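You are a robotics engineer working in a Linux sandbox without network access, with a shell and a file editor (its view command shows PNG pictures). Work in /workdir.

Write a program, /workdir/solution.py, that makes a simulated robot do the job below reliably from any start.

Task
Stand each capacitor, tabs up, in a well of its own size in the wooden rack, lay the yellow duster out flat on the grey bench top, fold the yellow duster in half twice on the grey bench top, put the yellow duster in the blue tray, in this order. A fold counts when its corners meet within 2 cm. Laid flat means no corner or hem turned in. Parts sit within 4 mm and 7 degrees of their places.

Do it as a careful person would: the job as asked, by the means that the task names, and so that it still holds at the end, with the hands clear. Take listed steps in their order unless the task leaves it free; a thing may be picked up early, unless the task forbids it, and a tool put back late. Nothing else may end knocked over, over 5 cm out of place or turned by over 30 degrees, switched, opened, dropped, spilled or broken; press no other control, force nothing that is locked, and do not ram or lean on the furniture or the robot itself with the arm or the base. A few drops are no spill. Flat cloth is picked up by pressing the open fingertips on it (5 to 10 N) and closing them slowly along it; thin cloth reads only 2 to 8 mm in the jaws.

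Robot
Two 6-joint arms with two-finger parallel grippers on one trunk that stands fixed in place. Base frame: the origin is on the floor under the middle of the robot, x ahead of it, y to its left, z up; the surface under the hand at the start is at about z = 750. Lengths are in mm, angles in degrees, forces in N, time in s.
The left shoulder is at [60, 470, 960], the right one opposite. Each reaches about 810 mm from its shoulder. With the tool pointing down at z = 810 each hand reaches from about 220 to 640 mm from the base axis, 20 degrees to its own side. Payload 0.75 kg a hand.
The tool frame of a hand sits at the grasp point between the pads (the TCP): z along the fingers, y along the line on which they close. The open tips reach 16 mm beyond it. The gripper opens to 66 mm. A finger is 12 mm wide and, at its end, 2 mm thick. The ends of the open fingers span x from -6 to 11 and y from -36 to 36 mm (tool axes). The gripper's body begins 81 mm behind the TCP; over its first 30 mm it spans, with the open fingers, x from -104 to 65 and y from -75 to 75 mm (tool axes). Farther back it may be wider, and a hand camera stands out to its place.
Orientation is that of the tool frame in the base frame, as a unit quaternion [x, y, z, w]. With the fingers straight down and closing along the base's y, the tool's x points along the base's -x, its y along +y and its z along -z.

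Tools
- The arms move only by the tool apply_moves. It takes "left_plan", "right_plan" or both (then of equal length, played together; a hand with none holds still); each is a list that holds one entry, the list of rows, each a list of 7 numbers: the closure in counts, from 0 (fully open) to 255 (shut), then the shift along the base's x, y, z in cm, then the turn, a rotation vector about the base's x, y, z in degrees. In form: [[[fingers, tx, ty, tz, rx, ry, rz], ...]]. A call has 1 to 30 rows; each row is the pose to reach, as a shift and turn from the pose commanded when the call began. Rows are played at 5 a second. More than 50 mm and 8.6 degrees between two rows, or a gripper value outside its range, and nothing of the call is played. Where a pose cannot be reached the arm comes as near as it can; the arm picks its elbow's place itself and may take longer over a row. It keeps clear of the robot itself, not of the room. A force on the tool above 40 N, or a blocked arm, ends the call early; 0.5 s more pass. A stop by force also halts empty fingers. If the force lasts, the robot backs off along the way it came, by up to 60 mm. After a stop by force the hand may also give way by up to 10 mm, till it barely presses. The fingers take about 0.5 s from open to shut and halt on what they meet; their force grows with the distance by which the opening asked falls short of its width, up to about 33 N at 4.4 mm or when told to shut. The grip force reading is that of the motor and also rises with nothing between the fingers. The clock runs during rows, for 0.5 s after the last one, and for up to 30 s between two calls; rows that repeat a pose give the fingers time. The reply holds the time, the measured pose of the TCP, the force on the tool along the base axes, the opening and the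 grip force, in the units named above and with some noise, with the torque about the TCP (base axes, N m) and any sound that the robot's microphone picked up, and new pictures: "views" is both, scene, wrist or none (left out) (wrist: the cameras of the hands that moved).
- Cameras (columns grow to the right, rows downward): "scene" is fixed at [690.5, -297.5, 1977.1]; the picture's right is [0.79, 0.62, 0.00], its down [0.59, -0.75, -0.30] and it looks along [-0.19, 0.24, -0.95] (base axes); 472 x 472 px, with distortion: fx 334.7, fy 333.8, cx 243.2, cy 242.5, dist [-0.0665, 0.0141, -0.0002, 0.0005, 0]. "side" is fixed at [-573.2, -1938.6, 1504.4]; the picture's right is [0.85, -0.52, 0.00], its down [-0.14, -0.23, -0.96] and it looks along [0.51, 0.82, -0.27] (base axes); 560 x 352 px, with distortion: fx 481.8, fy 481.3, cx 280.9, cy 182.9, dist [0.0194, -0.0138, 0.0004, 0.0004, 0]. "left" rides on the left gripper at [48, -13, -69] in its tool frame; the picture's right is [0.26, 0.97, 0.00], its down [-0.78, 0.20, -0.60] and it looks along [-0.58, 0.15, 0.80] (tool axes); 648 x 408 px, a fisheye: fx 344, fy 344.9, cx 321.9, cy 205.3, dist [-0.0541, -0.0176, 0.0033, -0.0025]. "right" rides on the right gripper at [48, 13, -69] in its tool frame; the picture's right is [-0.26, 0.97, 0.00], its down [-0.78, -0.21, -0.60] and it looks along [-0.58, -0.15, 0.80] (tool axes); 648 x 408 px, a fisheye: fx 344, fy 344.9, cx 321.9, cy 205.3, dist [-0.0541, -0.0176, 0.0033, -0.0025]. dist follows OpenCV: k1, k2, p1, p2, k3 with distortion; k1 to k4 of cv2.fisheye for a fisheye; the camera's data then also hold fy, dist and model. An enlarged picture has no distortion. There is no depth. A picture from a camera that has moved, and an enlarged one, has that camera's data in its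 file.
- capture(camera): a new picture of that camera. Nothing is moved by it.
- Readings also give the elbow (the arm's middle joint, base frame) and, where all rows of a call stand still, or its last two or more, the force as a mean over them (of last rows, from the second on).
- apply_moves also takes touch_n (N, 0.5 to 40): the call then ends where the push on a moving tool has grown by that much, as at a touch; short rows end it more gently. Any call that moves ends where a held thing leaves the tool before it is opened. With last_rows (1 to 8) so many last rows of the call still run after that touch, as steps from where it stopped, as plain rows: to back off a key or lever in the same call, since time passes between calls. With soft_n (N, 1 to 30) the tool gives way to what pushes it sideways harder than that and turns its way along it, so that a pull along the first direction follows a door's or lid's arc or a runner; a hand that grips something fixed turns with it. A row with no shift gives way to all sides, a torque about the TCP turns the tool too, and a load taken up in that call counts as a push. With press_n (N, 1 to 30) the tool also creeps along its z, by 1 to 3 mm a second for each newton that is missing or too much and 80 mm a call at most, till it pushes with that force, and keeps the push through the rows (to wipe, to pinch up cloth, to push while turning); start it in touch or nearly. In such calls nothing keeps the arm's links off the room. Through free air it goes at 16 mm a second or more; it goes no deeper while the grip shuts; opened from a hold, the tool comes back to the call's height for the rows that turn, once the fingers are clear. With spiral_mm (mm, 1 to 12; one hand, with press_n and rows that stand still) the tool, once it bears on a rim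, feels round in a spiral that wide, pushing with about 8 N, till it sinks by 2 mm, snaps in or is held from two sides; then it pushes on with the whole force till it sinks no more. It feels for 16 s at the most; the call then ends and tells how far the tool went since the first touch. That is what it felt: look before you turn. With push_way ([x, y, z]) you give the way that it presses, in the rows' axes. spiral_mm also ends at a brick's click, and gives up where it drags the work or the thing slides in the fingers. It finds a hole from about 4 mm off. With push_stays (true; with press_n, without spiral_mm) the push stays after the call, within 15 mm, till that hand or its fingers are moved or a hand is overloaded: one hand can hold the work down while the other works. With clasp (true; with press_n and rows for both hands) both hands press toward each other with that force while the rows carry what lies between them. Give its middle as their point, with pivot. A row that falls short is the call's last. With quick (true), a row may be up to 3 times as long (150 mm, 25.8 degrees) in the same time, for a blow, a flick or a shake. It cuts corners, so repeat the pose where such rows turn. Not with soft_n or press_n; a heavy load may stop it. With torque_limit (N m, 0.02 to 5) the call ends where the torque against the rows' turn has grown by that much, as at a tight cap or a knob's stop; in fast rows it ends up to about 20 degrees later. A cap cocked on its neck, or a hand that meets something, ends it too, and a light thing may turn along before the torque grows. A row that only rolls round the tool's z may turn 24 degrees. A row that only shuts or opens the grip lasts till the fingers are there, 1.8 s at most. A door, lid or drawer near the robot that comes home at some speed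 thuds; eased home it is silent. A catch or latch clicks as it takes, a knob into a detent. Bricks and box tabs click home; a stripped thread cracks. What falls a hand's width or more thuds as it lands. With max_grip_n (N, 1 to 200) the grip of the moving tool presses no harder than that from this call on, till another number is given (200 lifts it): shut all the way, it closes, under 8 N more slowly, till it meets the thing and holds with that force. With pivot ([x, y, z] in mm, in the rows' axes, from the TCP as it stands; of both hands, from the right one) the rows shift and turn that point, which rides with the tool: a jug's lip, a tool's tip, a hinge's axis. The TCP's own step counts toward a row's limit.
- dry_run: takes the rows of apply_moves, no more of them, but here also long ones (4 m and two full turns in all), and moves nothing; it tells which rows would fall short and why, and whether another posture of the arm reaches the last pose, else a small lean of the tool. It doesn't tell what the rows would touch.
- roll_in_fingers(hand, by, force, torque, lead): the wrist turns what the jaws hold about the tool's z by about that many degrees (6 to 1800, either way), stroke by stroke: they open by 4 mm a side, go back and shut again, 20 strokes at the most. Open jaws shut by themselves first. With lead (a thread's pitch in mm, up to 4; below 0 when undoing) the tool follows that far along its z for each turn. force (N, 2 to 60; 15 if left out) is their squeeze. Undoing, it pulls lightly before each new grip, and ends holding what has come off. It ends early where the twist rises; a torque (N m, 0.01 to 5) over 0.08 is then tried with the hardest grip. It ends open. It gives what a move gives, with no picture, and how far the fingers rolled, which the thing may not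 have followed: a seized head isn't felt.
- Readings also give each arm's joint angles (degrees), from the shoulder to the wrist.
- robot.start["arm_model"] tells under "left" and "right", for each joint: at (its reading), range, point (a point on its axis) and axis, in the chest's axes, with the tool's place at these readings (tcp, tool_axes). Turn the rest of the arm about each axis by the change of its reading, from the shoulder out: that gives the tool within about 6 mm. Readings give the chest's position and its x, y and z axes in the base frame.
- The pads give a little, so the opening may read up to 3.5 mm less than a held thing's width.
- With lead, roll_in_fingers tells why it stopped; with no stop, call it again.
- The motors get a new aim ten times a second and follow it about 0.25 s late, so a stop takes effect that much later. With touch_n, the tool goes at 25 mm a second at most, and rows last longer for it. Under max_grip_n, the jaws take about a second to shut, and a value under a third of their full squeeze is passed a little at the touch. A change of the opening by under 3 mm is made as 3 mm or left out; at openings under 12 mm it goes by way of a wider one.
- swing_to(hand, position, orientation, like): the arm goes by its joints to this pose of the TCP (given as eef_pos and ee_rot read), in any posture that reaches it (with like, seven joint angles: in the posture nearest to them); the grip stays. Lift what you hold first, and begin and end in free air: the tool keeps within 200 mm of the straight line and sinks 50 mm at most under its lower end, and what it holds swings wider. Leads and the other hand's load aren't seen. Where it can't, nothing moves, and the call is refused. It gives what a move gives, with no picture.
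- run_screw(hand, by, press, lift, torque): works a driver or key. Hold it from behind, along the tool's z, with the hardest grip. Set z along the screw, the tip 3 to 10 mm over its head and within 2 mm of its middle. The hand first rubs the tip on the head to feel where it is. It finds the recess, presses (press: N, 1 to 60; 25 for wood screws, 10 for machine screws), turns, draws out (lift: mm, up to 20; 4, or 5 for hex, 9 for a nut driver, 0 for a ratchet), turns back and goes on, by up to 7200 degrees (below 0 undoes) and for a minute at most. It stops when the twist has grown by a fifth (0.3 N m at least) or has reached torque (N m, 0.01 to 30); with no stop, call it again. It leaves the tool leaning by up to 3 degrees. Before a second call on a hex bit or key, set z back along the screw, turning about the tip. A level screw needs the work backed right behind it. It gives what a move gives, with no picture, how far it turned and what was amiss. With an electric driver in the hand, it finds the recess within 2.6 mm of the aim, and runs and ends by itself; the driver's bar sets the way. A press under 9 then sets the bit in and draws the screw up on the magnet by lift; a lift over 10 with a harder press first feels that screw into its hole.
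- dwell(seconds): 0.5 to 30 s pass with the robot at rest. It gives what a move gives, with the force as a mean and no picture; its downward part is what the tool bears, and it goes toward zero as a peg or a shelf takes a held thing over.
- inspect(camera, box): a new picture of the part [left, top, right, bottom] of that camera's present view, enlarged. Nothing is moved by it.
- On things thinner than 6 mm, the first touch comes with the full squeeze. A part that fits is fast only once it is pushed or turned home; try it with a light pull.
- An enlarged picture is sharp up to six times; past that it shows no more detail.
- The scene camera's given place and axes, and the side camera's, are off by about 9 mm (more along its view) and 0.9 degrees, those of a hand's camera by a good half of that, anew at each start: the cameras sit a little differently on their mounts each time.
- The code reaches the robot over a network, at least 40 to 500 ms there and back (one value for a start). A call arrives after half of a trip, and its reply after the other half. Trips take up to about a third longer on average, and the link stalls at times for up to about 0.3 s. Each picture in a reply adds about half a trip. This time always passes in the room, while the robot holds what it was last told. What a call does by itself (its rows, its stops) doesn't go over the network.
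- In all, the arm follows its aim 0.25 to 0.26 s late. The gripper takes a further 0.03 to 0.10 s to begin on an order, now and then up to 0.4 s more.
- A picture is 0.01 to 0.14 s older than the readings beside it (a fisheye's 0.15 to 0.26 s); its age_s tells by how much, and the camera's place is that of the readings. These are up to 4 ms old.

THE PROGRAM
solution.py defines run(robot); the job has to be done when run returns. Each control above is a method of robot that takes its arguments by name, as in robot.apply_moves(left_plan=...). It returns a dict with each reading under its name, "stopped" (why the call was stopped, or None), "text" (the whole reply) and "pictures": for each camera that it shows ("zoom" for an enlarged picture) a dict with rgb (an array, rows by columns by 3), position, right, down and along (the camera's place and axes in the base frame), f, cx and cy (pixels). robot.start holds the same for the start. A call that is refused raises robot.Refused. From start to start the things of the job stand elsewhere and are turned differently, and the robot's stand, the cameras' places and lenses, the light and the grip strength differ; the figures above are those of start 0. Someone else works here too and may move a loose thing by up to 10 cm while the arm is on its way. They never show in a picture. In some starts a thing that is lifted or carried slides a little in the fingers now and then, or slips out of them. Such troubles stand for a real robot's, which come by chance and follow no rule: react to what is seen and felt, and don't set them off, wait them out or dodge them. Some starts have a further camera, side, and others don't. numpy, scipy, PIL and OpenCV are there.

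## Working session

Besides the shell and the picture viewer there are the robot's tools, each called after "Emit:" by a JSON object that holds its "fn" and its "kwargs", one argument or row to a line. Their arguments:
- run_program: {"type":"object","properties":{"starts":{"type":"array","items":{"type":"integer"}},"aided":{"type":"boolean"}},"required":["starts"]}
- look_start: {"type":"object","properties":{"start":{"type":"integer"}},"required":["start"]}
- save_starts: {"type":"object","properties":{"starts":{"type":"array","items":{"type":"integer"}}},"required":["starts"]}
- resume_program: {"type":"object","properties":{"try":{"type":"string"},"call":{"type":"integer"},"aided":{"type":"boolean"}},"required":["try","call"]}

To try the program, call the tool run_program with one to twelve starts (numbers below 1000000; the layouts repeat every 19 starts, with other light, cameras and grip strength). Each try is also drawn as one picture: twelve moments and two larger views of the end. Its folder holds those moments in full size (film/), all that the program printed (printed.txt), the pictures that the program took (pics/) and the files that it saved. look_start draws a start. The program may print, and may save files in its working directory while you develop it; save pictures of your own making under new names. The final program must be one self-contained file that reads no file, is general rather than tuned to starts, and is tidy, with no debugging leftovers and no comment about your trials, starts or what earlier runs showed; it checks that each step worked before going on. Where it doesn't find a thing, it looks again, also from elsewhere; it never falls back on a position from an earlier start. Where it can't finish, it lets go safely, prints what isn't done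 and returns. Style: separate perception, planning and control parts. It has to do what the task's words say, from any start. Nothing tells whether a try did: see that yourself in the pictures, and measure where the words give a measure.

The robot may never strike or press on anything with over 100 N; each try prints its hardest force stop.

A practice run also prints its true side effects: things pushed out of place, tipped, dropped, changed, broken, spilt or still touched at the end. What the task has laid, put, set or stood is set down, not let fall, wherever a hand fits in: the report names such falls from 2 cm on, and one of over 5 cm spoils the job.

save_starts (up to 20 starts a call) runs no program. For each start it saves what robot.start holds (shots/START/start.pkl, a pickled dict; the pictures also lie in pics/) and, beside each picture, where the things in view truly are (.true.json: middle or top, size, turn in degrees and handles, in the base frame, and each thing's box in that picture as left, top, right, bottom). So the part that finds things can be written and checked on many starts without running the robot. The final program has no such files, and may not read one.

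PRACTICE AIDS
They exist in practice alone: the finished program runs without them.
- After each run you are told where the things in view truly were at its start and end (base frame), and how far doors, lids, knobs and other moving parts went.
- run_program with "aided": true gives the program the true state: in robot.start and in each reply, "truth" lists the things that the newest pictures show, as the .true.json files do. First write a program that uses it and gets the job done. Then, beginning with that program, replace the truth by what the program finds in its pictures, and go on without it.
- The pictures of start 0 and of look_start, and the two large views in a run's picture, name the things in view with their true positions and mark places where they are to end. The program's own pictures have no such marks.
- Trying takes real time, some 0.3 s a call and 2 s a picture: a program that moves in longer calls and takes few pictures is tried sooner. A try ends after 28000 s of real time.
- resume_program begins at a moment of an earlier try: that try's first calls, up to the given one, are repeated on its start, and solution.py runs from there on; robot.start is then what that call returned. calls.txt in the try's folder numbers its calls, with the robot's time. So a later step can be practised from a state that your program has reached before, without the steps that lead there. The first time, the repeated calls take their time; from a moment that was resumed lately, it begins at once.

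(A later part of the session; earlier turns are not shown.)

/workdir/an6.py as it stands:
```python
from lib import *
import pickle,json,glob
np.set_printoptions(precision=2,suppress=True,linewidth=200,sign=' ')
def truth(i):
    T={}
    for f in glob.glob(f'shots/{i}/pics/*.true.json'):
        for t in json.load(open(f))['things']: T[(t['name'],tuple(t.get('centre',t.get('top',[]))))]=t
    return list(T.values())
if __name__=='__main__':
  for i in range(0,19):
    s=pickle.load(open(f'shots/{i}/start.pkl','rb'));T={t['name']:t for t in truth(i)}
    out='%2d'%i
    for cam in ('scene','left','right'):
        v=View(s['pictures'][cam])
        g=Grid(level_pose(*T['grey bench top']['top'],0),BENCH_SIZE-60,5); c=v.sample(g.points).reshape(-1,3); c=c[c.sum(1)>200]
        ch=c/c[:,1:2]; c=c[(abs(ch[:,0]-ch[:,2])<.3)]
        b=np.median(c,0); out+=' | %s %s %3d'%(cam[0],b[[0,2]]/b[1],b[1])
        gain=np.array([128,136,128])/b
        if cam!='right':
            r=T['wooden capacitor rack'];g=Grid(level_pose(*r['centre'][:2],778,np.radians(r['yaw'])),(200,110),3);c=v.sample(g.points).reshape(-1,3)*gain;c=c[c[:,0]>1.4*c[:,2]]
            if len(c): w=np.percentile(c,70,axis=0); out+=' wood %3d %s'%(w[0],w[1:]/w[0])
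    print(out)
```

```bash
cd /workdir; for s in 28 30 35 55; do echo "=== $s"; awk '/first_fold_touches/{p=1} /^Laying/{p=0} p' runs/123_start$s/log.txt | grep -vE "follow_furn|drift|STATE|release|aim call|lies_" | sed -E 's/ call [0-9]+ t [0-9.]+//; s/^ +//; s/spread [0-9]+//; s/ top $//; s/ \[[-0-9]+, [-0-9]+\]\/[-0-9.]+\/[0-9]+//g' | cut -c1-150 | head -$([ $s = 35 ] && echo 62 || echo 36); done
```

```text
=== 28
first_fold_touches ['left [457, 166] yaw -90 lean 12', 'right [458, -103] yaw 90 lean 12']
gathered L[461, 161, 756] 3.0 R[460, -96, 757] 2.8
pinch_up L[459, 162, 763] 3.0 R[458, -99, 766] 2.8
# fold_away x [254, 248, 257, 271] y [-118, 174, 174, -114] z [773, 767, 766, 777]  3.0 2.8
# fold_away x [294, 296, 296, 302] y [-118, 180, 176, -117] z [751, 753, 751, 751]  2.8 2.8
releasing L[476, 162, 764] 2.8 R[474, -100, 765] 2.8
look_at_duster area 58.1 frame [200, 298] truth [[294, -118, 751], [296, 180, 753], [296, 176, 751], [302, -117, 751]] 
second_fold_touches ['left [467, 34] yaw 1 lean 9', 'right [302, 30] yaw 1 lean 22']
near_width 298.0
look_at_duster area 55.1 frame [207, 277] truth [[289, -105, 751], [292, 169, 753], [293, 165, 751], [298, -107, 751]] 
near_width 277.0
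raise_ridge 
second_fold_touches ['left [467, 34] yaw 1 lean 3', 'right [295, 30] yaw 1 lean 22']
aim_inside_edge ('right [295, 30] yaw 1 lean 22', 'right [303, 30] yaw 1 lean 22')
low L[466, 34, 763] 44.8 R[308, 29, 763] 53.5
# shut x [284, 286, 291, 297] y [-98, 159, 163, -106] z [751, 752, 751, 751]  44.8 2.2
releasing L[466, 34, 763] 44.8 R[308, 30, 764] 2.2
grip_ridge L[465, 43, 803] 29.8 R[300, 33, 808] 30.2
look_at_duster area 54.3 frame [206, 278] truth [[285, -98, 751], [286, 160, 752], [291, 163, 751], [297, -106, 751]] 
near_width 271.0
near_width 271.0
drag L[358, 158, 795] 63.8 R[356, -101, 796] 64.2
look_at_duster area 58.4 frame [197, 303] truth [[283, -116, 751], [285, 177, 752], [290, 177, 751], [295, -120, 751]] 
near_width 299.0
flatten_ridge 
look_at_duster area 58.4 frame [197, 303] truth [[283, -116, 751], [285, 177, 752], [290, 177, 751], [295, -120, 751]] 
second_fold_touches ['left [458, 34] yaw 2 lean 6', 'right [294, 28] yaw 2 lean 22']
near_width 299.0
look_at_duster area 54.6 frame [207, 276] truth [[280, -106, 751], [282, 163, 752], [284, 163, 751], [291, -109, 751]] 
near_width 274.0
raise_ridge 
second_fold_touches ['left [459, 33] yaw 2 lean 3', 'right [286, 25] yaw 2 lean 16']
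aim_inside_edge ('right [286, 25] yaw 2 lean 16', 'right [292, 26] yaw 2 lean 16')
low L[459, 33, 763] 44.5 R[295, 25, 764] 53.5
# shut x [278, 273, 277, 291] y [-104, 153, 155, -109] z [751, 752, 751, 751]  44.5 2.8
releasing L[459, 32, 764] 44.5 R[295, 26, 764] 2.8
=== 30
first_fold_touches ['left [461, 162] yaw -89 lean 12', 'right [468, -108] yaw 91 lean 12']
gathered L[463, 155, 757] 2.3 R[471, -100, 759] 2.3
pinch_up L[459, 157, 765] 2.3 R[469, -101, 767] 2.3
# fold_away x [256, 258, 261, 257] y [185, -112, -109, 178] z [772, 769, 768, 773]  2.3 2.3
# fold_away x [303, 294, 299, 306] y [187, -111, -111, 184] z [752, 751, 751, 751]  2.3 2.3
releasing L[477, 160, 766] 2.3 R[476, -97, 764] 2.3
look_at_duster area 59.6 frame [204, 301] truth [[303, 187, 752], [294, -111, 751], [299, -111, 751], [306, 184, 751]] 
second_fold_touches ['left [476, 37] yaw -0 lean 12', 'right [306, 37] yaw -0 lean 22']
near_width 299.0
look_at_duster area 54.7 frame [203, 277] truth [[295, 173, 752], [293, -99, 751], [298, -100, 751], [298, 172, 751]] 
near_width 274.0
raise_ridge 
second_fold_touches ['left [468, 39] yaw 1 lean 3', 'right [305, 36] yaw 1 lean 22']
aim_inside_edge ('right [305, 36] yaw 1 lean 22', 'right [301, 36] yaw 1 lean 22')
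low L[469, 39, 763] 44.4 R[304, 36, 762] 54.1
# shut x [292, 280, 284, 295] y [168, -93, -95, 167] z [752, 751, 751, 751]  44.4 4.1
# shut x [292, 280, 284, 295] y [168, -93, -94, 167] z [752, 751, 751, 751]  0.0 4.1
grip_ridge L[469, 38, 764] 0.0 R[305, 37, 765] 4.1
=== 35
first_fold_touches ['left [486, 181] yaw -95 lean 12', 'right [462, -85] yaw 85 lean 12']
gathered L[487, 171, 756] 2.4 R[464, -78, 756] 2.9
pinch_up L[487, 172, 766] 2.4 R[463, -79, 765] 2.9
# fold_away x [263, 258, 258, 266] y [-107, 187, 189, -104] z [769, 768, 772, 771]  2.4 2.9
# fold_away x [289, 299, 303, 299] y [-101, 195, 192, -102] z [754, 762, 758, 754]  2.4 3.1
releasing L[478, 165, 764] 2.4 R[471, -88, 764] 3.1
look_at_duster area 58.5 frame [200, 300] truth [[289, -101, 753], [299, 195, 762], [303, 193, 758], [299, -102, 753]] 
second_fold_touches ['left [469, 47] yaw -0 lean 3', 'right [302, 47] yaw -0 lean 22']
near_width 299.0
look_at_duster area 54.7 frame [202, 279] truth [[289, -89, 757], [295, 182, 760], [299, 181, 757], [298, -92, 755]] 
near_width 275.0
raise_ridge 
second_fold_touches ['left [470, 48] yaw 1 lean 3', 'right [299, 47] yaw 1 lean 22']
aim_inside_edge ('right [299, 47] yaw 1 lean 22', 'right [301, 47] yaw 1 lean 22')
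low L[471, 50, 763] 43.7 R[303, 47, 762] 54.5
# shut x [281, 290, 293, 294] y [-77, 175, 175, -88] z [754, 757, 755, 757]  43.7 2.4
releasing L[471, 50, 764] 43.7 R[304, 48, 765] 2.4
grip_ridge L[469, 57, 806] 29.5 R[294, 52, 803] 30.5
look_at_duster area 53.7 frame [201, 278] truth [[282, -78, 754], [291, 176, 757], [294, 175, 755], [295, -89, 758]] 
near_width 267.0
near_width 267.0
drag L[362, 176, 796] 63.6 R[354, -86, 796] 64.3
look_at_duster area 59.0 frame [199, 305] truth [[279, -98, 754], [291, 195, 758], [294, 190, 755], [292, -106, 756]] 
near_width 302.0
flatten_ridge 
look_at_duster area 59.0 frame [199, 305] truth [[279, -98, 754], [291, 195, 758], [294, 190, 755], [292, -106, 756]] 
raise_ridge TROUBLE its outline is not as it should be
first_fold_touches ['left [464, 175] yaw -90 lean 12', 'right [464, -94] yaw 90 lean 12']
gathered L[465, 167, 756] 2.2 R[466, -85, 757] 2.9
pinch_up L[465, 166, 766] 2.2 R[464, -88, 766] 2.9
# fold_away x [262, 244, 253, 268] y [-105, 187, 182, -100] z [771, 771, 770, 769]  2.2 2.9
# fold_away x [292, 298, 304, 294] y [-104, 191, 194, -99] z [752, 761, 755, 751]  1.9 2.9
releasing L[477, 167, 766] 1.9 R[472, -88, 764] 2.9
look_at_duster area 58.4 frame [200, 300] truth [[292, -104, 752], [297, 191, 762], [304, 194, 756], [294, -99, 751]] 
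second_fold_touches ['left [468, 47] yaw 1 lean 3', 'right [300, 44] yaw 1 lean 22']
near_width 299.0
look_at_duster area 54.4 frame [201, 277] truth [[291, -92, 752], [295, 177, 761], [301, 180, 755], [292, -88, 751]] 
near_width 274.0
raise_ridge 
second_fold_touches ['left [470, 46] yaw 1 lean 3', 'right [300, 43] yaw 1 lean 22']
aim_inside_edge ('right [300, 43] yaw 1 lean 22', 'right [300, 43] yaw 1 lean 22')
low L[472, 46, 764] 43.7 R[305, 43, 764] 54.0
# shut x [286, 294, 299, 288] y [-83, 175, 174, -81] z [752, 759, 755, 751]  43.7 3.4
# shut x [289, 311, 314, 291] y [-85, 174, 172, -83] z [752, 759, 755, 751]  4.3 3.4
grip_ridge L[474, 45, 766] 4.3 R[306, 44, 766] 3.4
# fold_rightward x [277, 304, 311, 282] y [177, 219, 208, 177] z [769, 780, 771, 765]  4.1 2.6
# fold_rightward x [292, 316, 325, 300] y [73, 75, 79, 79] z [751, 765, 759, 753]  4.1 2.6
releasing L[469, -58, 775] 4.1 R[304, -54, 771] 2.6
# QUARTERED x [292, 317, 326, 300] y [73, 75, 79, 79] z [751, 766, 760, 753]  30.0 29.5
look_at_duster area 31.0 frame [215, 153] truth [[292, 73, 751], [317, 75, 766], [326, 79, 760], [300, 79, 753]] 
draw_into_tray TROUBLE its outline is not as it should be
=== 55
first_fold_touches ['left [475, 178] yaw -91 lean 12', 'right [470, -90] yaw 89 lean 12']
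gathered L[480, 171, 758] 2.6 R[472, -85, 758] 2.1
pinch_up L[476, 174, 763] 2.6 R[470, -85, 767] 2.1
# fold_away x [260, 248, 274, 272] y [186, -106, -115, 174] z [768, 767, 767, 777]  2.6 2.1
# fold_away x [293, 300, 319, 304] y [182, -113, -115, 176] z [751, 769, 751, 751]  2.6 2.1
releasing L[475, 163, 768] 2.6 R[475, -97, 763] 2.1
look_at_duster area 57.7 frame [198, 300] truth [[292, 182, 751], [299, -113, 769], [319, -115, 751], [304, 176, 751]] 
second_fold_touches ['left [467, 39] yaw 2 lean 6', 'right [304, 34] yaw 2 lean 22']
near_width 297.0
look_at_duster area 54.3 frame [206, 278] truth [[286, 168, 751], [294, -104, 756], [293, -107, 751], [296, 163, 751]] 
near_width 276.0
raise_ridge 
second_fold_touches ['left [467, 38] yaw 2 lean 3', 'right [295, 31] yaw 2 lean 22']
aim_inside_edge ('right [295, 31] yaw 2 lean 22', 'right [295, 31] yaw 2 lean 22')
low L[469, 39, 763] 43.7 R[299, 31, 763] 53.8
# shut x [283, 287, 286, 294] y [162, -99, -101, 159] z [751, 756, 751, 751]  43.7 4.2
# shut x [298, 288, 287, 306] y [162, -99, -101, 158] z [752, 755, 751, 751]  6.2 4.2
grip_ridge L[470, 39, 766] 6.2 R[299, 33, 765] 4.2
# fold_rightward x [291, 274, 275, 310] y [188, 167, 193, 183] z [784, 771, 769, 772]  6.0 3.9
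# fold_rightward x [303, 286, 286, 321] y [64, 64, 72, 69] z [754, 753, 754, 754]  4.2 3.9
releasing L[465, -62, 771] 4.2 R[300, -57, 772] 3.9
# QUARTERED x [303, 286, 285, 321] y [64, 64, 73, 70] z [755, 753, 754, 754]  30.2 29.9
look_at_duster area 30.5 frame [207, 156] truth [[303, 64, 755], [286, 64, 753], [285, 73, 754], [321, 70, 754]] 
crease_touch right [388, -83] yaw -2 lean 5
aim_inside_edge ('right [388, -83] yaw -2 lean 5', 'right [388, -75] yaw -2 lean 5')
pressed L[258, 499, 1026] 30.2 R[388, -77, 753] 26.8
gathered L[258, 499, 1026] 30.2 R[392, -74, 757] 2.1
pinch_up L[258, 499, 1026] 30.2 R[390, -75, 766] 2.1
# pinch_up x [313, 289, 288, 324] y [55, 59, 68, 66] z [755, 754, 754, 754]  30.2 2.1
# draw_into_tray x [346, 339, 348, 378] y [-165, -136, -136, -142] z [769, 760, 781, 764]  30.2 1.8
releasing L[258, 500, 1026] 30.2 R[396, -306, 767] 1.8
look_at_duster area 31.2 frame [207, 165] truth [[346, -162, 766], [339, -136, 760], [349, -136, 781], [378, -141, 763]] 
draw_into_tray TROUBLE it has come unfolded
```

```bash
cd /workdir; wc -l src/*.py; sed -n 120,215p src/c_perception.py; cat src/j_survey.py
```

```text
    62 src/a_head.py
   291 src/b_geometry.py
   310 src/c_perception.py
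   262 src/d_capacitors.py
   258 src/e_duster.py
    92 src/f_calibration.py
   372 src/g_planning.py
   428 src/gb_duster_plans.py
   288 src/h_control.py
   119 src/j_survey.py
   220 src/k_racking.py
   381 src/l_spreading.py
   133 src/m_folding.py
    28 src/z_run.py
  3244 total
    """The level pose near `guess` at which `template`, a Grid with weights, gathers the most evidence."""
    grid, weights = template
    best = (-np.inf, None)
    for yaw in yaws:
        area = Grid(guess @ level_pose(0, 0, 0, yaw), 2 * grid.half * grid.step + 2 * span, grid.step)
        scores = cv2.matchTemplate(view.sample(area.points, evidence), weights.astype(np.float32), cv2.TM_CCORR)
        _, score, _, cell = cv2.minMaxLoc(scores)
        if score > best[0]:
            best = (score, make_pose(area.point(np.array(cell) + grid.half), area.pose[:3, :3]))
    return best[0] / np.abs(weights).sum(), best[1]


def within(points, size, grow=0.0):
    return np.all(np.abs(points[..., :2]) < np.asarray(size[:2]) / 2 + grow, -1)


def rack_template(step):
    grid = Grid(np.eye(4), RACK_SIZE + 30, step)
    weights = np.where(within(grid.local, RACK_SIZE), 1.0, -1.0)
    for kind, centre in WELLS:
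        weights[flat_distance(grid.local, centre) < kind.radius] = -2.0
    return grid, weights


def rack_edges():
    """Points, tangents and directions toward the wood, and what each lies on: a well, a label, the top or the foot."""
    parts = [(*circle(kind.radius + WELL_PLAY, 40), centre, 'well') for kind, centre in WELLS]
    parts += [(*outline(box_corners(LABEL_SIZE), 2.4, 1.7), (kind.well_x, LABEL_Y, 0), 'label') for kind in KINDS]
    points, tangents, outwards = outline(box_corners(RACK_SIZE), 5, 9)
    parts += [(points, tangents, -outwards, -drop * UP, name) for drop, name in ((0, 'top'), (RACK_SIZE[2] - 1, 'foot'))]
    return (np.vstack([part[0] + part[3] for part in parts]), np.vstack([part[1] for part in parts]),
            np.vstack([part[2] for part in parts]), np.concatenate([[part[4]] * len(part[0]) for part in parts]))


def wood_evidence(view, hidden):
    evidence = 2 * bright_wood(smooth(view.rgb, 0.7)) - 1
    return evidence if hidden is None else evidence * ~hidden


def search_rack(view, guess, span, turns, hidden=None):
    """A rough pose of the rack's top within `span` mm and `turns` degrees of `guess`."""
    evidence = wood_evidence(view, hidden)
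    _, rough = best_match(view, evidence, rack_template(4), guess, span, np.radians(np.arange(-turns, turns + 1, 4)))
    return best_match(view, evidence, rack_template(2), rough, 8, np.radians(np.arange(-3, 4)))[1]


def aim_at_rack(view, rack, hidden=None):
    """Where a rack of known pose seems to be to a camera that may be turned by some degrees."""
    sight = rack[:3, 3] - view.position
    distance, across = np.linalg.norm(sight), unit(np.cross(rack[:3, 1], sight))
    screen = make_pose(rack[:3, 3], np.array([across, np.cross(unit(sight), across), unit(sight)]).T)
    grid, (plan, weights) = Grid(np.eye(4), (270, 270), 1.5), rack_template(1)
    rays = carry(screen, grid.local) - view.position
    top = view.position + rays * ((rack[2, 3] - view.position[2]) / np.minimum(rays[..., 2:], -1))
    cells = plan.cell(carry(inverse(rack), top)).astype(np.float32)
    template = cv2.remap(weights.astype(np.float32), cells[..., 0], cells[..., 1], cv2.INTER_LINEAR)
    yaws = np.radians(np.arange(-8, 9, 2))
    _, found = best_match(view, wood_evidence(view, hidden), (grid, template), screen, 0.14 * distance + 15, yaws)
    swing = turn(np.cross(unit(sight), unit(found[:3, 3] - view.position))) @ found[:3, :3] @ screen[:3, :3].T
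    return make_pose(view.position + swing @ sight, swing @ rack[:3, :3])


@dataclass
class Sighting:
    """The rack's pose as one picture shows it, the weight of each of its free parts, and how many edge points agree."""
    pose: np.ndarray
    information: np.ndarray
    support: int
    share: float

    @property
    def sure(self):
        return self.support >= 40 and self.share > 0.6 and np.linalg.eigvalsh(self.information)[0] > 0.2


def fit_rack(view, guess, level, hidden=None):
    """The pose of the rack's top from its edges, or None; with `level` it only shifts and turns on the bench."""
    points, tangents, woodward, parts = rack_edges()
    free = [0, 1, 5] if level else list(range(6))
    pose = guess

    def moved(change):
        full = np.zeros(6)
        full[free] = change[:-1]
        return pose @ small_pose(full)

    def toward_wood(before, after):
        return np.where((parts == 'well')[:, None], (after - before)[..., 0], ((after - before) @ (1.0, 0.0, -1.0)))

    for reach in (8, 5, 3.5, 2.2, 1.4):
        world, inwards = carry(pose, points), woodward @ pose[:3, :3].T
        facing = np.sum(inwards * (world - view.position), 1) > 0
        shown = view.shows(world, 6) & np.select([parts == 'top', parts == 'foot'], [~facing, facing & level], True)
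        if hidden is not None:
            shown &= values_at(hidden, view.project(world), 1) < 0.1
        edges = snap_to_edges(view, world, tangents @ pose[:3, :3].T, inwards, reach, toward_wood, 15)


# ======================================================================================================
# The job: looking round
# ======================================================================================================

def hidden_by_arms(rig, view):
    return np.any([view.covered_by(solid) for arm in rig.arms for solid in arm_solids(arm.model, arm.joints)], 0)


def hand_view(rig, arm):
    """A picture from a hand's camera and the mask of what its fingers hide."""
    view = rig.look(arm)
    return view, hidden_by_fingers(view, arm.pose, arm.opening)


def rack_points(rack, margin=15.0):
    return carry(rack, box_corners(RACK_SIZE + 2 * margin))


def find_furniture(rig, room):
    scene = rig.overview()
    room.bench = find_bench(scene)
    room.card = find_card(scene, room.bench)
    room.tray = find_tray(scene, level_pose(500, 0, BENCH_Z + TRAY_SIZE[2], 0), 400, 88)


def rack_from_above(rig, room):
    """Finds the rack with the scene camera; gives the picture and its mask."""
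    view = rig.overview()
    rough = search_rack(view, level_pose(520, 200, RACK_TOP_Z, -np.pi / 2), 320, 88, hidden_by_arms(rig, view))
    view = rig.overview(rack_points(rough, 25))
    hidden = hidden_by_arms(rig, view)
    room.place_rack(search_rack(view, rough, 12, 4, hidden))
    hidden |= hidden_by_capacitors(room.capacitors, view)
    sighting = fit_rack(view, room.rack, level=True, hidden=hidden)
    if sighting is not None and sighting.sure:
        room.place_rack(sighting.pose)
    return view, hidden


def scene_shot(rig, room):
    """Sights the rack with the scene camera; if the left arm hides it, that rests elsewhere from now on."""
    for rest in RESTS['left']:
        rig.left.rest = rest
        rig.move({arm: [arm.rest] for arm in rig.arms})
        view, hidden = rack_from_above(rig, room)
        sighting = fit_rack(view, room.rack, level=False, hidden=hidden)
        if sighting is not None and sighting.support > 200 and sighting.share > 0.6:
            return RackShot.of(None, None, inverse(rig.scene_pose) @ sighting.pose, sighting.information)
    raise Trouble('the scene camera does not show the rack')


def follow_furniture(rig, room, view):
    """Finds the tray and the rack anew if this picture of the scene camera shows them elsewhere."""
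    tray = next((tray for tray in (find_tray(view, room.tray, *scope) for scope in ((120, 32), (320, 88))) if tray is not None), room.tray)
    if separation(tray, room.tray)[0] > 6:
        room.tray = tray
    if separation(search_rack(view, room.rack, 120, 32, hidden_by_arms(rig, view)), room.rack)[0] > 12:
        rack_from_above(rig, room)


def photograph_rack(rig, room, arm, ways):
    """Takes one hand round the rack; gives its shots of the rack, and each whole picture with the joints behind it."""
    shots, pictures = [], []
    for pose in survey_poses(room, arm.model, ways):
        rig.go(arm, pose)
        view, hidden = hand_view(rig, arm)
        pictures.append((view, arm.joints))
        rough = aim_at_rack(view, room.rack, hidden)
        if np.linalg.norm(view.position - rough[:3, 3]) > 350:
            view = rig.look(arm, rack_points(rough))
        for _ in range(2):
            sighting = fit_rack(view, rough, level=False, hidden=hidden_by_fingers(view, arm.pose, arm.opening))
            if sighting is not None and sighting.support > 150 and sighting.share > 0.65:
                shots.append(RackShot.of(arm.model, arm.joints, inverse(arm.pose @ arm.model.seat) @ sighting.pose, sighting.information))
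                break
            rough = rough if sighting is None else sighting.pose
    return shots, pictures


def calibrate_on_rack(rig, room):
    """Calibrates both arms and the scene camera, in stages; gives the left hand's views."""
    shots, pictures, fingers = [scene_shot(rig, room)], {arm: [] for arm in rig.arms}, {}
    find_furniture(rig, room)
    for side, ways in SURVEY_STAGES:
        arm = getattr(rig, side)
        if arm is rig.right:
            rig.go(rig.left, lifted(rig.left.pose, max(0.0, 960 - rig.left.position[2])), rig.left.rest)
        new_shots, new_pictures = photograph_rack(rig, room, arm, ways)
        if len(new_shots) < len(ways) / 2:
            raise Trouble(f'the {side} hand does not see the rack')
        shots, pictures[arm] = shots + new_shots, pictures[arm] + new_pictures
        views = [view.placed(arm.model.mount) for view, _ in pictures[arm]]
        fingers[arm.model] = (views[0], find_fingertips(views))
        rig.scene_pose, room.rack, trusted = calibrate(shots, fingers, rig.scene_given, room.rack)
        if not trusted[0] or trusted.mean() < 0.75:
            raise Trouble('the cameras do not agree on the rack')
        if ways is SURVEY_STAGES[0][1]:
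            find_furniture(rig, room)
    rig.go(rig.right, rig.right.rest)
    rack = room.rack
    rack_from_above(rig, room)
    if separation(rack, room.rack)[0] > 3:
        raise Trouble('the rack has been moved')
    find_furniture(rig, room)
    model = rig.left.model
    return [view.placed(model.tool(joints) @ model.seat) for view, joints in pictures[rig.left]]


def survey(rig):
    """Finds the fixed things and calibrates the robot; gives the room and the left hand's views of it."""
    room = Room()
    for _ in range(3):
        try:
            return room, calibrate_on_rack(rig, room)
        except Trouble as trouble:
            print(f'Looking round again: {trouble}.')
    raise Trouble('the robot could not be calibrated on the rack')
```

```bash
cd /workdir; cat src/d_capacitors.py; cat an108.py; cat off.py
```

```text
# ======================================================================================================
# Perception: the capacitors
# ======================================================================================================

@dataclass(eq=False)
class Capacitor:
    """`pose` has its origin in the middle of the foot and its z toward the tabs."""
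    kind: Kind
    pose: np.ndarray
    well: int = None

    @property
    def foot(self):
        return self.pose[:3, 3]

    @property
    def lid(self):
        return carry(self.pose, self.kind.height * UP)

    @property
    def middle(self):
        return (self.foot + self.lid) / 2

    @property
    def upright(self):
        return self.pose[2, 2] > 0.95

    def hull(self, grow=0.0):
        rim = circle(self.kind.radius + grow, 16)[0]
        tabs = rim / 2 + (self.kind.height + TAB_HEIGHT + grow) * UP
        return carry(self.pose, np.vstack([rim - grow * UP, rim + (self.kind.height + grow) * UP, tabs]))

    def distances(self, points):
        local, half = carry(inverse(self.pose), points), (self.kind.height + TAB_HEIGHT) / 2
        return outside(np.c_[np.hypot(local[:, 0], local[:, 1]) - self.kind.radius, np.abs(local[:, 2] - half) - half])


def lying_pose(middle, tabs_bearing, kind):
    """The pose of a capacitor on its side; its x points down."""
    tabs = heading(np.float64(tabs_bearing))
    return make_pose(middle - kind.height / 2 * tabs, np.array([-UP, np.cross(UP, tabs), tabs]).T)


def capacitor_colours(view):
    """How much each pixel looks like a lid, like each kind's sleeve, like a tab, and like any part but a tab."""
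    rgb = smooth(view.rgb, 0.9)
    green, blue = shares(rgb)
    level, plain = rgb.mean(-1), ramp(blue, 0.56, 0.64)
    lid = ramp(-green, -0.965, -0.93) * ramp(-blue, -1.15, -1.08) * ramp(level, 30, 42) * ramp(-level, -145, -125)
    tabs = cv2.morphologyEx(lid * plain, cv2.MORPH_CLOSE, cv2.getStructuringElement(cv2.MORPH_ELLIPSE, (11, 11)))
    colours = {'lid': np.maximum(lid * plain, tabs * (1 - plain)),
               'blue': ramp(blueness(rgb), 0.06, 0.2),
               'white': ramp(level, 125, 160) * ramp(blue, 0.7, 0.8) * ramp(-green, -0.99, -0.965),
               'black': ramp(-level, -62, -45) * plain,
               'tab': ramp(-blue, -0.72, -0.55)}
    colours['silver'] = ramp(level, 55, 75) * ramp(blue, 0.7, 0.8) * (1 - colours['blue']) * (1 - colours['lid'])
    colours['body'] = np.maximum(colours['blue'], ramp(blue, 0.64, 0.72) * np.maximum(ramp(-green, -0.99, -0.965), ramp(level, 150, 170)))
    return colours


def standing_scores(view, colours, kind, grid, hidden):
    """How well a capacitor with its foot at each point of the grid fits the picture, and where that can be told."""
    def mean_over(image, height, inner, outer):
        offsets = np.linalg.norm(Grid(np.eye(4), (2 * outer, 2 * outer), grid.step).local, axis=-1)
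        blur = -grid.step / 2, grid.step / 2
        weights = (ramp(offsets - inner, *blur) if inner else 1.0) * ramp(outer - offsets, *blur)
        return cv2.filter2D(view.sample(grid.points + height * UP, image), -1, weights / weights.sum())

    lid, sleeve, radius = colours['lid'], colours[kind.name], kind.radius
    score = mean_over(lid, kind.height, 0, kind.lid - 0.5) - mean_over(lid, kind.height, kind.lid + 1, radius + 3)
    body = np.maximum(lid, sleeve) - (colours['white'] if kind.name == 'silver' else 0)
    fits = np.mean([mean_over(body, share * kind.height, 0, radius - 2) for share in (0.15, 0.6)], 0)
    if kind.name != 'black':
        fits = (fits + mean_over(sleeve, kind.height, kind.lid + 0.5, radius - 0.3)) / 2
    return score * (0.3 + 0.7 * np.clip(fits, 0, 1)), mean_over(~hidden, kind.height, 0, radius) > 0.85


class CapacitorSearch:
    """Finds capacitors in several pictures, each with a mask of what is to be left out of it."""

    def __init__(self, pictures):
        self.views, self.masks = zip(*pictures)
        self.colours = [capacitor_colours(view) for view in self.views]

    def _fused(self, values, seen, points):
        """The mean of the pictures' values; a picture counts less the more aslant it shows a point."""
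        weights = np.array([ramp(unit(view.position - points)[..., 2], 0.56, 0.77) + 0.02 for view in self.views]) * seen
        return (np.sum(values * weights, 0) / np.maximum(weights.sum(0), 1.3 if len(self.views) > 1 else 0.01)).astype(np.float32)

    def standing(self, area, size, kinds=KINDS, step=1.5):
        """Upright capacitors that may have their feet on the level of `area`, best first, each with its score."""
        grid, found = Grid(area, size, step), []
        for kind in kinds:
            scores, seen = zip(*(standing_scores(view, colours, kind, grid, mask)
                                 for view, colours, mask in zip(self.views, self.colours, self.masks)))
            score = self._fused(np.array(scores), np.array(seen), grid.points + kind.height * UP)
            peaks = np.argwhere((score == cv2.dilate(score, np.ones((9, 9)))) & (score > 0.05))
            found += [(score[row, column], Capacitor(kind, make_pose(grid.points[row, column]))) for row, column in peaks]
        return sorted(found, key=lambda pair: -pair[0])

    def lying(self, area, size, kind, others, bears):
        """The score of the capacitor that best lies on the level of `area`, and that capacitor.

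        `bears` tells at which points there is something to lie on.
        """
        grid = Grid(lifted(area, kind.radius), size, 1.5)
        seen = [view.sample(grid.points, ~mask & ~hidden_by_capacitors(others, view)) for view, mask in zip(self.views, self.masks)]
        bodies = [{'blue': colours['body'] * colours['blue'], 'white': np.maximum(colours['white'], 0.8 * colours['lid'])}.get(
            kind.name, colours['body'] * (1 - colours['blue']) * (1 - colours['white'] * (0.3 if kind.name == 'silver' else 1)))
            for colours in self.colours]
        plan = self._fused(np.array([view.sample(grid.points, 2 * body - 1) for view, body in zip(self.views, bodies)]),
                           np.array(seen), grid.points)
        borne = bears(grid.points.reshape(-1, 3)).reshape(plan.shape)
        patch, shape, best = Grid(np.eye(4), (2 * kind.height,) * 2, grid.step), (kind.height, 2 * kind.radius), (-1.0, 0, 0.0)
        for yaw in np.radians(np.arange(0, 180, 4)):
            local = carry(level_pose(0, 0, 0, -yaw), patch.local)
            inner, ring = within(local, shape), within(local, shape, 7) & ~within(local, shape, 1)
            scores = cv2.filter2D(plan, -1, (0.65 * inner / inner.sum() - 0.35 * ring / ring.sum()).astype(np.float32)) * borne
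            best = max(best, (scores.max(), scores.argmax(), yaw))
        score, middle, yaw = best[0], grid.points.reshape(-1, 3)[best[1]], best[2] + yaw_of(area)
        return score, max((Capacitor(kind, lying_pose(middle, yaw + way, kind)) for way in (0, np.pi)), key=self._tabs_shown)

    def _tabs_shown(self, capacitor):
        """How much of the tabs' colour the pictures show where the tabs would be; wood behind them looks much the same."""
        rim = circle(capacitor.kind.radius / 2, 8)[0] + capacitor.kind.height * UP
        tabs = carry(capacitor.pose, np.vstack([rim + UP, rim + TAB_HEIGHT * UP]))
        return np.concatenate([colours['tab'][view.covered_by(tabs) & ~mask]
                               for view, colours, mask in zip(self.views, self.colours, self.masks)] + [np.zeros(30)]).mean()


def hidden_by_capacitors(capacitors, view):
    return np.any([view.covered_by(each.hull(1.5)) for each in capacitors] + [np.zeros(view.rgb.shape[:2], bool)], 0)


def hidden_by_card(card, view):
    half = CARD_SIZE[1] / 2 + 6
    tent = [(x, y, z) for y in (-half, half) for x, z in ((-6, 0), (CARD_SIZE[0], 0), (CARD_RIDGE, CARD_SIZE[2]))]
    return np.zeros(view.rgb.shape[:2], bool) if card is None else view.covered_by(carry(card, tent))


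def list_capacitors(room, pictures):
    """The capacitors that these pictures show, two of each kind at most; those known to be in their wells need less proof."""
    search = CapacitorSearch([(view, hidden | hidden_by_card(room.card, view)) for view, hidden in pictures])
    bench = (level_pose(room.bench[0, 3] - 100, room.wall - 330, BENCH_Z, 0), (500, 660))
    found = [(score, each) for score, each in search.standing(*bench) if room.open_bench(each.foot[None])[0]]
    found += [(score - 0.05, each) for score, each in search.standing(room.rack, RACK_SIZE)]
    for score, each in search.standing(lifted(room.rack, -WELL_DEPTH), RACK_SIZE + 30):
        well = min(range(len(WELLS)), key=lambda well: flat_distance(each.foot, room.well_floor(well)))
        play = WELLS[well][0].radius - each.kind.radius
        if play == 0 and flat_distance(each.foot, room.well_floor(well)) < 5:
            known = any(other.well == well for other in room.capacitors)
            found.append((score + (0.28 if known else 0.12), Capacitor(each.kind, make_pose(room.well_floor(well)), well)))
        elif play > 0 and flat_distance(each.foot, room.well_floor(well)) < play + 3:
            found.append((score, each))
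    capacitors = []

    def lacking(kind):
        return sum(each.kind == kind for each in capacitors) < 2

    for score, each in sorted(found, key=lambda pair: (pair[1].well is None or pair[0] < 0.55, -pair[0])):
        if score > 0.35 and lacking(each.kind) and all(
                flat_distance(each.foot, other.foot) > each.kind.radius + other.kind.radius - 2 for other in capacitors):
            capacitors.append(each)
    while any(map(lacking, KINDS)):
        score, each = max((search.lying(*area, kind, capacitors, bears) for kind in filter(lacking, KINDS) for area, bears in (
            (bench, room.open_bench), ((room.rack, RACK_SIZE + 80), room.over_rack))), key=lambda pair: pair[0])
        if score < 0.4:
            break
        capacitors.append(each)
    return capacitors


def capacitor_edges(capacitor, eye):
    """Points, tangents and outward directions of the lid's edge and of the body's outline, in the capacitor's frame."""
    kind, eye = capacitor.kind, carry(inverse(capacitor.pose), eye)
    points, tangents, outwards = circle(kind.lid, 48)
    lid = (points + kind.height * UP, tangents, outwards)
    spread = np.arccos(min(1.0, kind.radius / np.hypot(*eye[:2])))
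    outwards = heading(bearing(eye) + spread * np.r_[np.linspace(-0.9, 0.9, 20), [-1.0] * 14, [1.0] * 14])
    heights = np.r_[[0.3] * 20, np.tile(np.linspace(3, kind.height - 8, 14), 2)]
    tangents = np.vstack([np.cross(UP, outwards[:20]), np.tile(UP, (28, 1))])
    return lid, (kind.radius * outwards + np.outer(heights, UP), tangents, outwards)


def edge_steps(kind):
    """How the colour steps outward at the lid's edge and at the body's outline."""
    def levels(colours):
        return np.log(colours + 25)

    def contrast(inner, outer):
        return np.linalg.norm(levels(outer) - levels(inner), axis=-1)

    def bluer(inner, outer):
        return (levels(outer) - levels(inner)) @ (-1.0, 0.0, 1.0)

    def brighter(inner, outer):
        return (outer - inner)[..., 2] / 150

    return {'blue': bluer, 'black': contrast}.get(kind.name, brighter), contrast


def fit_standing(view, capacitor, hidden):
    """The foot of an upright capacitor from its edges, or None."""
    scale = view.focal[0] / np.linalg.norm(capacitor.lid - view.position)
    spreads, change = np.array([3.0, 3.0, 0.5, 0.2]), np.zeros(4)
    for reach in (2.0, 1.2, 0.8):
        pose = shifted(capacitor.pose, change[:3] * spreads[:3])
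        lid, body = capacitor_edges(Capacitor(capacitor.kind, pose), view.position)
        edges = [snap_to_edges(view, carry(pose, points), tangents, outwards, reach, step, least)
                 for (points, tangents, outwards), step, least in zip((lid, body), edge_steps(capacitor.kind), (0.08, 0.15))]
        edges[1].found &= values_at(hidden, edges[1].pixels, 1) < 0.1
        if edges[0].found.sum() < 14:
            return None

        def misses(x):
            foot = capacitor.foot + x[:3] * spreads[:3]
            return np.r_[edges[0].misses(view, foot + lid[0] + x[3] * spreads[3] * lid[2]),
                         edges[1].misses(view, foot + body[0])] / (0.3 + 0.1 * scale)

        change = least_squares(lambda x: np.r_[softened(misses(x), 1.2 * reach), 3 * x], change).x
    if np.sum(np.abs(misses(change)[:edges[0].found.sum()]) < 2.0) < 14:
        return None
    return capacitor.foot + change[:3] * spreads[:3]


class Hold:
    """How a capacitor lies in the fingers, and how it looked there when it was taken; views are in the tool frame."""

    def __init__(self, kind, pose, view, hidden):
        self.kind, self.taken, self.pose = kind, pose, pose
        disc = Grid(lifted(np.eye(4), kind.height), (2 * kind.radius, 2 * kind.radius), 1.0).points.reshape(-1, 3)
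        outwards = np.tile(circle(1.0, 90)[0], (26, 1))
        body = kind.radius * outwards + np.outer(np.repeat(kind.height - 1.4 * np.arange(26), 90), UP)
        points = carry(pose, np.vstack([disc[np.hypot(disc[:, 0], disc[:, 1]) < kind.radius - 0.5], body]))
        normals = np.vstack([np.tile(UP, (len(points) - len(body), 1)), outwards]) @ pose[:3, :3].T
        shown = (np.sum(normals * unit(view.position - points), 1) > 0.3) & (values_at(hidden, view.project(points), 1) < 0.1)
        self.points, self.view = points[shown], view

    @staticmethod
    def _detail(view, sigma):
        level = np.log(view.rgb.mean(-1) + 30)
        return np.clip(smooth(level, sigma) - smooth(level, 3 * sigma), -0.12, 0.12)

    def _likeness(self, view, changes, sigma):
        slides = np.array([make_pose(PAD) @ small_pose((x, 0, z, 0, swing, 0)) @ make_pose(-PAD) for x, z, swing in changes])
        points = self.points[::int(sigma)]
        was = self.view.sample(points[None], self._detail(self.view, sigma))[0]
        now = view.sample(np.einsum('nij,pj->npi', slides[:, :3, :3], points) + slides[:, None, :3, 3], self._detail(view, sigma))
        return unit(now - now.mean(1, keepdims=True)) @ unit(was - was.mean()), slides

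    def update(self, view):
        """Takes in a new view; tells by how much the foot has moved in the fingers."""
        changes = np.array(list(itertools.product(np.arange(-9, 9.1, 1.5), np.arange(-4.5, 19, 1.5), np.arange(-24, 25, 4))))
        scores, _ = self._likeness(view, changes, 3.0)
        best = changes[np.argmax(scores - 0.006 * np.linalg.norm(changes * (1, 1, 0.5), axis=1))]
        changes = np.vstack([np.zeros(3), best + np.array(list(itertools.product(*[np.arange(-3, 4)] * 3))) * (0.4, 0.4, 1.0)])
        scores, slides = self._likeness(view, changes, 1.3)
        pose = slides[scores.argmax() if scores.max() > max(0.45, scores[0] + 0.12) else 0] @ self.taken
        moved, self.pose = np.linalg.norm(pose[:3, 3] - self.pose[:3, 3]), pose
        return moved
from off import *
r=Run('123_start26','surveyed'); rig,room=r.rig,r.room
print(room.rack[:2,3],np.degrees(yaw_of(room.rack)),rig.left.rest[:3,3])
ims=[]
for c in (210,211,212):
    v=r.view(c); im=bgr(v); hid=hidden_by_arms(rig,v); dots(im,v,rack_points(room.rack,0)); ims.append(im)
    e=wood_evidence(v,hid); ims.append(np.dstack([(e*120+128).astype(np.uint8)]*3))
    if c<212:
        for span,t in ((120,32),(320,88)):
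            g=room.rack if span==120 else level_pose(520,200,RACK_TOP_Z,-np.pi/2)
            s,p=best_match(v,e,rack_template(4),g,span,np.radians(np.arange(-t,t+1,4))); print(c,span,s,p[:2,3],np.degrees(yaw_of(p)))
        print('at place',best_match(v,e,rack_template(4),room.rack,8,np.radians([-2,0,2]))[0])
tile([ims[0],ims[1],ims[4],ims[5]],2)
from lib import *
exec(open('/workdir/dev_common.py').read())
from an6 import truth
from mont import mont
def bgr(v): return np.clip(getattr(v,'rgb',v),0,255).astype(np.uint8)[...,::-1].copy()
def dots(im,v,pts,c=(0,0,255),s=1):
    for p in v.project(pts).reshape(-1,2): cv2.circle(im,(int(round((p[0]+.5)*s*8-4)),int(round((p[1]+.5)*s*8-4))),6,c,-1,cv2.LINE_AA,3)
import json,glob,sys
def pic(f):
    d=json.load(open(f[:-4]+'.json')); d['rgb']=cv2.imread(f)[...,::-1]; return d
class Run:
    def __init__(s,run,state='racked',frm=None):
        s.dir='runs/'+run; s.rig,s.E=load_state(None,f'runs/{frm or run}/{state}.pkl'); s.room=s.E['room']
        s.files=sorted(glob.glob(s.dir+'/pics/*.png'),key=lambda f:int(f.split('/')[-1].split('_')[0]))
        s.calls=[l.split() for l in open(s.dir+'/calls.txt')]
        pc=[int(c[0]) for c in s.calls if c[-1] in('capture','inspect')]
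        fs=[f for f in s.files if int(f.split('/')[-1].split('_')[0])>0]
        s.bycall=dict(zip(pc[-len(fs):],fs))
    def view(s,f,opening=66):
        if isinstance(f,int): f=s.bycall[f]
        v=View(pic(f)); nm=f.split('_')[-1][:-4]; rig=s.rig
        if nm=='side': return v
        if np.linalg.norm(v.position-rig.scene_given[:3,3])<5:
            v.rgb*=GREY/bench_colour(v,rig.scene_colour); v=v.placed(rig.scene_pose@inverse(rig.scene_given)@v.pose); v.hidden=np.zeros(v.rgb.shape[:2],bool); v.side='scene'; return v
        arm=getattr(rig,nm); v.rgb*=GREY/bench_colour(v,arm.bench_colour)
        q=arm.model.chain.direct(v.pose@inverse(arm.model.mount)); tool=arm.model.tool(q); v=v.placed(tool@arm.model.seat); v.tool=tool; v.hidden=hidden_by_fingers(v,tool,opening); v.side=nm
        return v
    def views(s,last,n): return [s.view(c) for c in sorted(c for c in s.bycall if c<=last)[-n:]]

def draw_fp(fp,cs=None,h=420):
    im=bgr(fp.rgb); im[~fp.seen]=(90,0,90)
    for o in fp.outlines: cv2.polylines(im,[fp.grid.cell(o).round().astype(np.int32)],True,(255,0,0),1)
    for c in (fp.corners() if cs is None else cs):
        p=tuple(fp.grid.cell(c.point).round().astype(int).tolist())
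        for s in c.sides: cv2.line(im,p,tuple(fp.grid.cell(c.point+30*s).round().astype(int).tolist()),(0,255,0) if c.true else (0,0,255),2)
    im=np.ascontiguousarray(im.transpose(1,0,2)[::-1,::-1]); k=h/im.shape[0]; H,W=im.shape[:2]; im=cv2.resize(im,None,fx=k,fy=k,interpolation=cv2.INTER_AREA)
    for c in (fp.corners() if cs is None else cs):
        x,y=fp.grid.cell(c.point); cv2.putText(im,'%.2f'%c.likeness,(int((W-y)*k)-15,int((H-x)*k)-5),0,.45,(255,255,255),1,cv2.LINE_AA)
    return im
def tile(ims,cols,out='v/a.png'):
    h=max(i.shape[0] for i in ims); w=max(i.shape[1] for i in ims); ims=[cv2.copyMakeBorder(i,0,h-i.shape[0]+2,0,w-i.shape[1]+2,0) for i in ims]
    while len(ims)%cols: ims.append(ims[0]*0)
    cv2.imwrite(out,np.vstack([np.hstack(ims[i:i+cols]) for i in range(0,len(ims),cols)]))
def scene_view(f,rig):
    v=View(pic(f)); v.rgb*=GREY/bench_colour(v,rig.scene_colour); return v.placed(rig.scene_pose@inverse(rig.scene_given)@v.pose)
```

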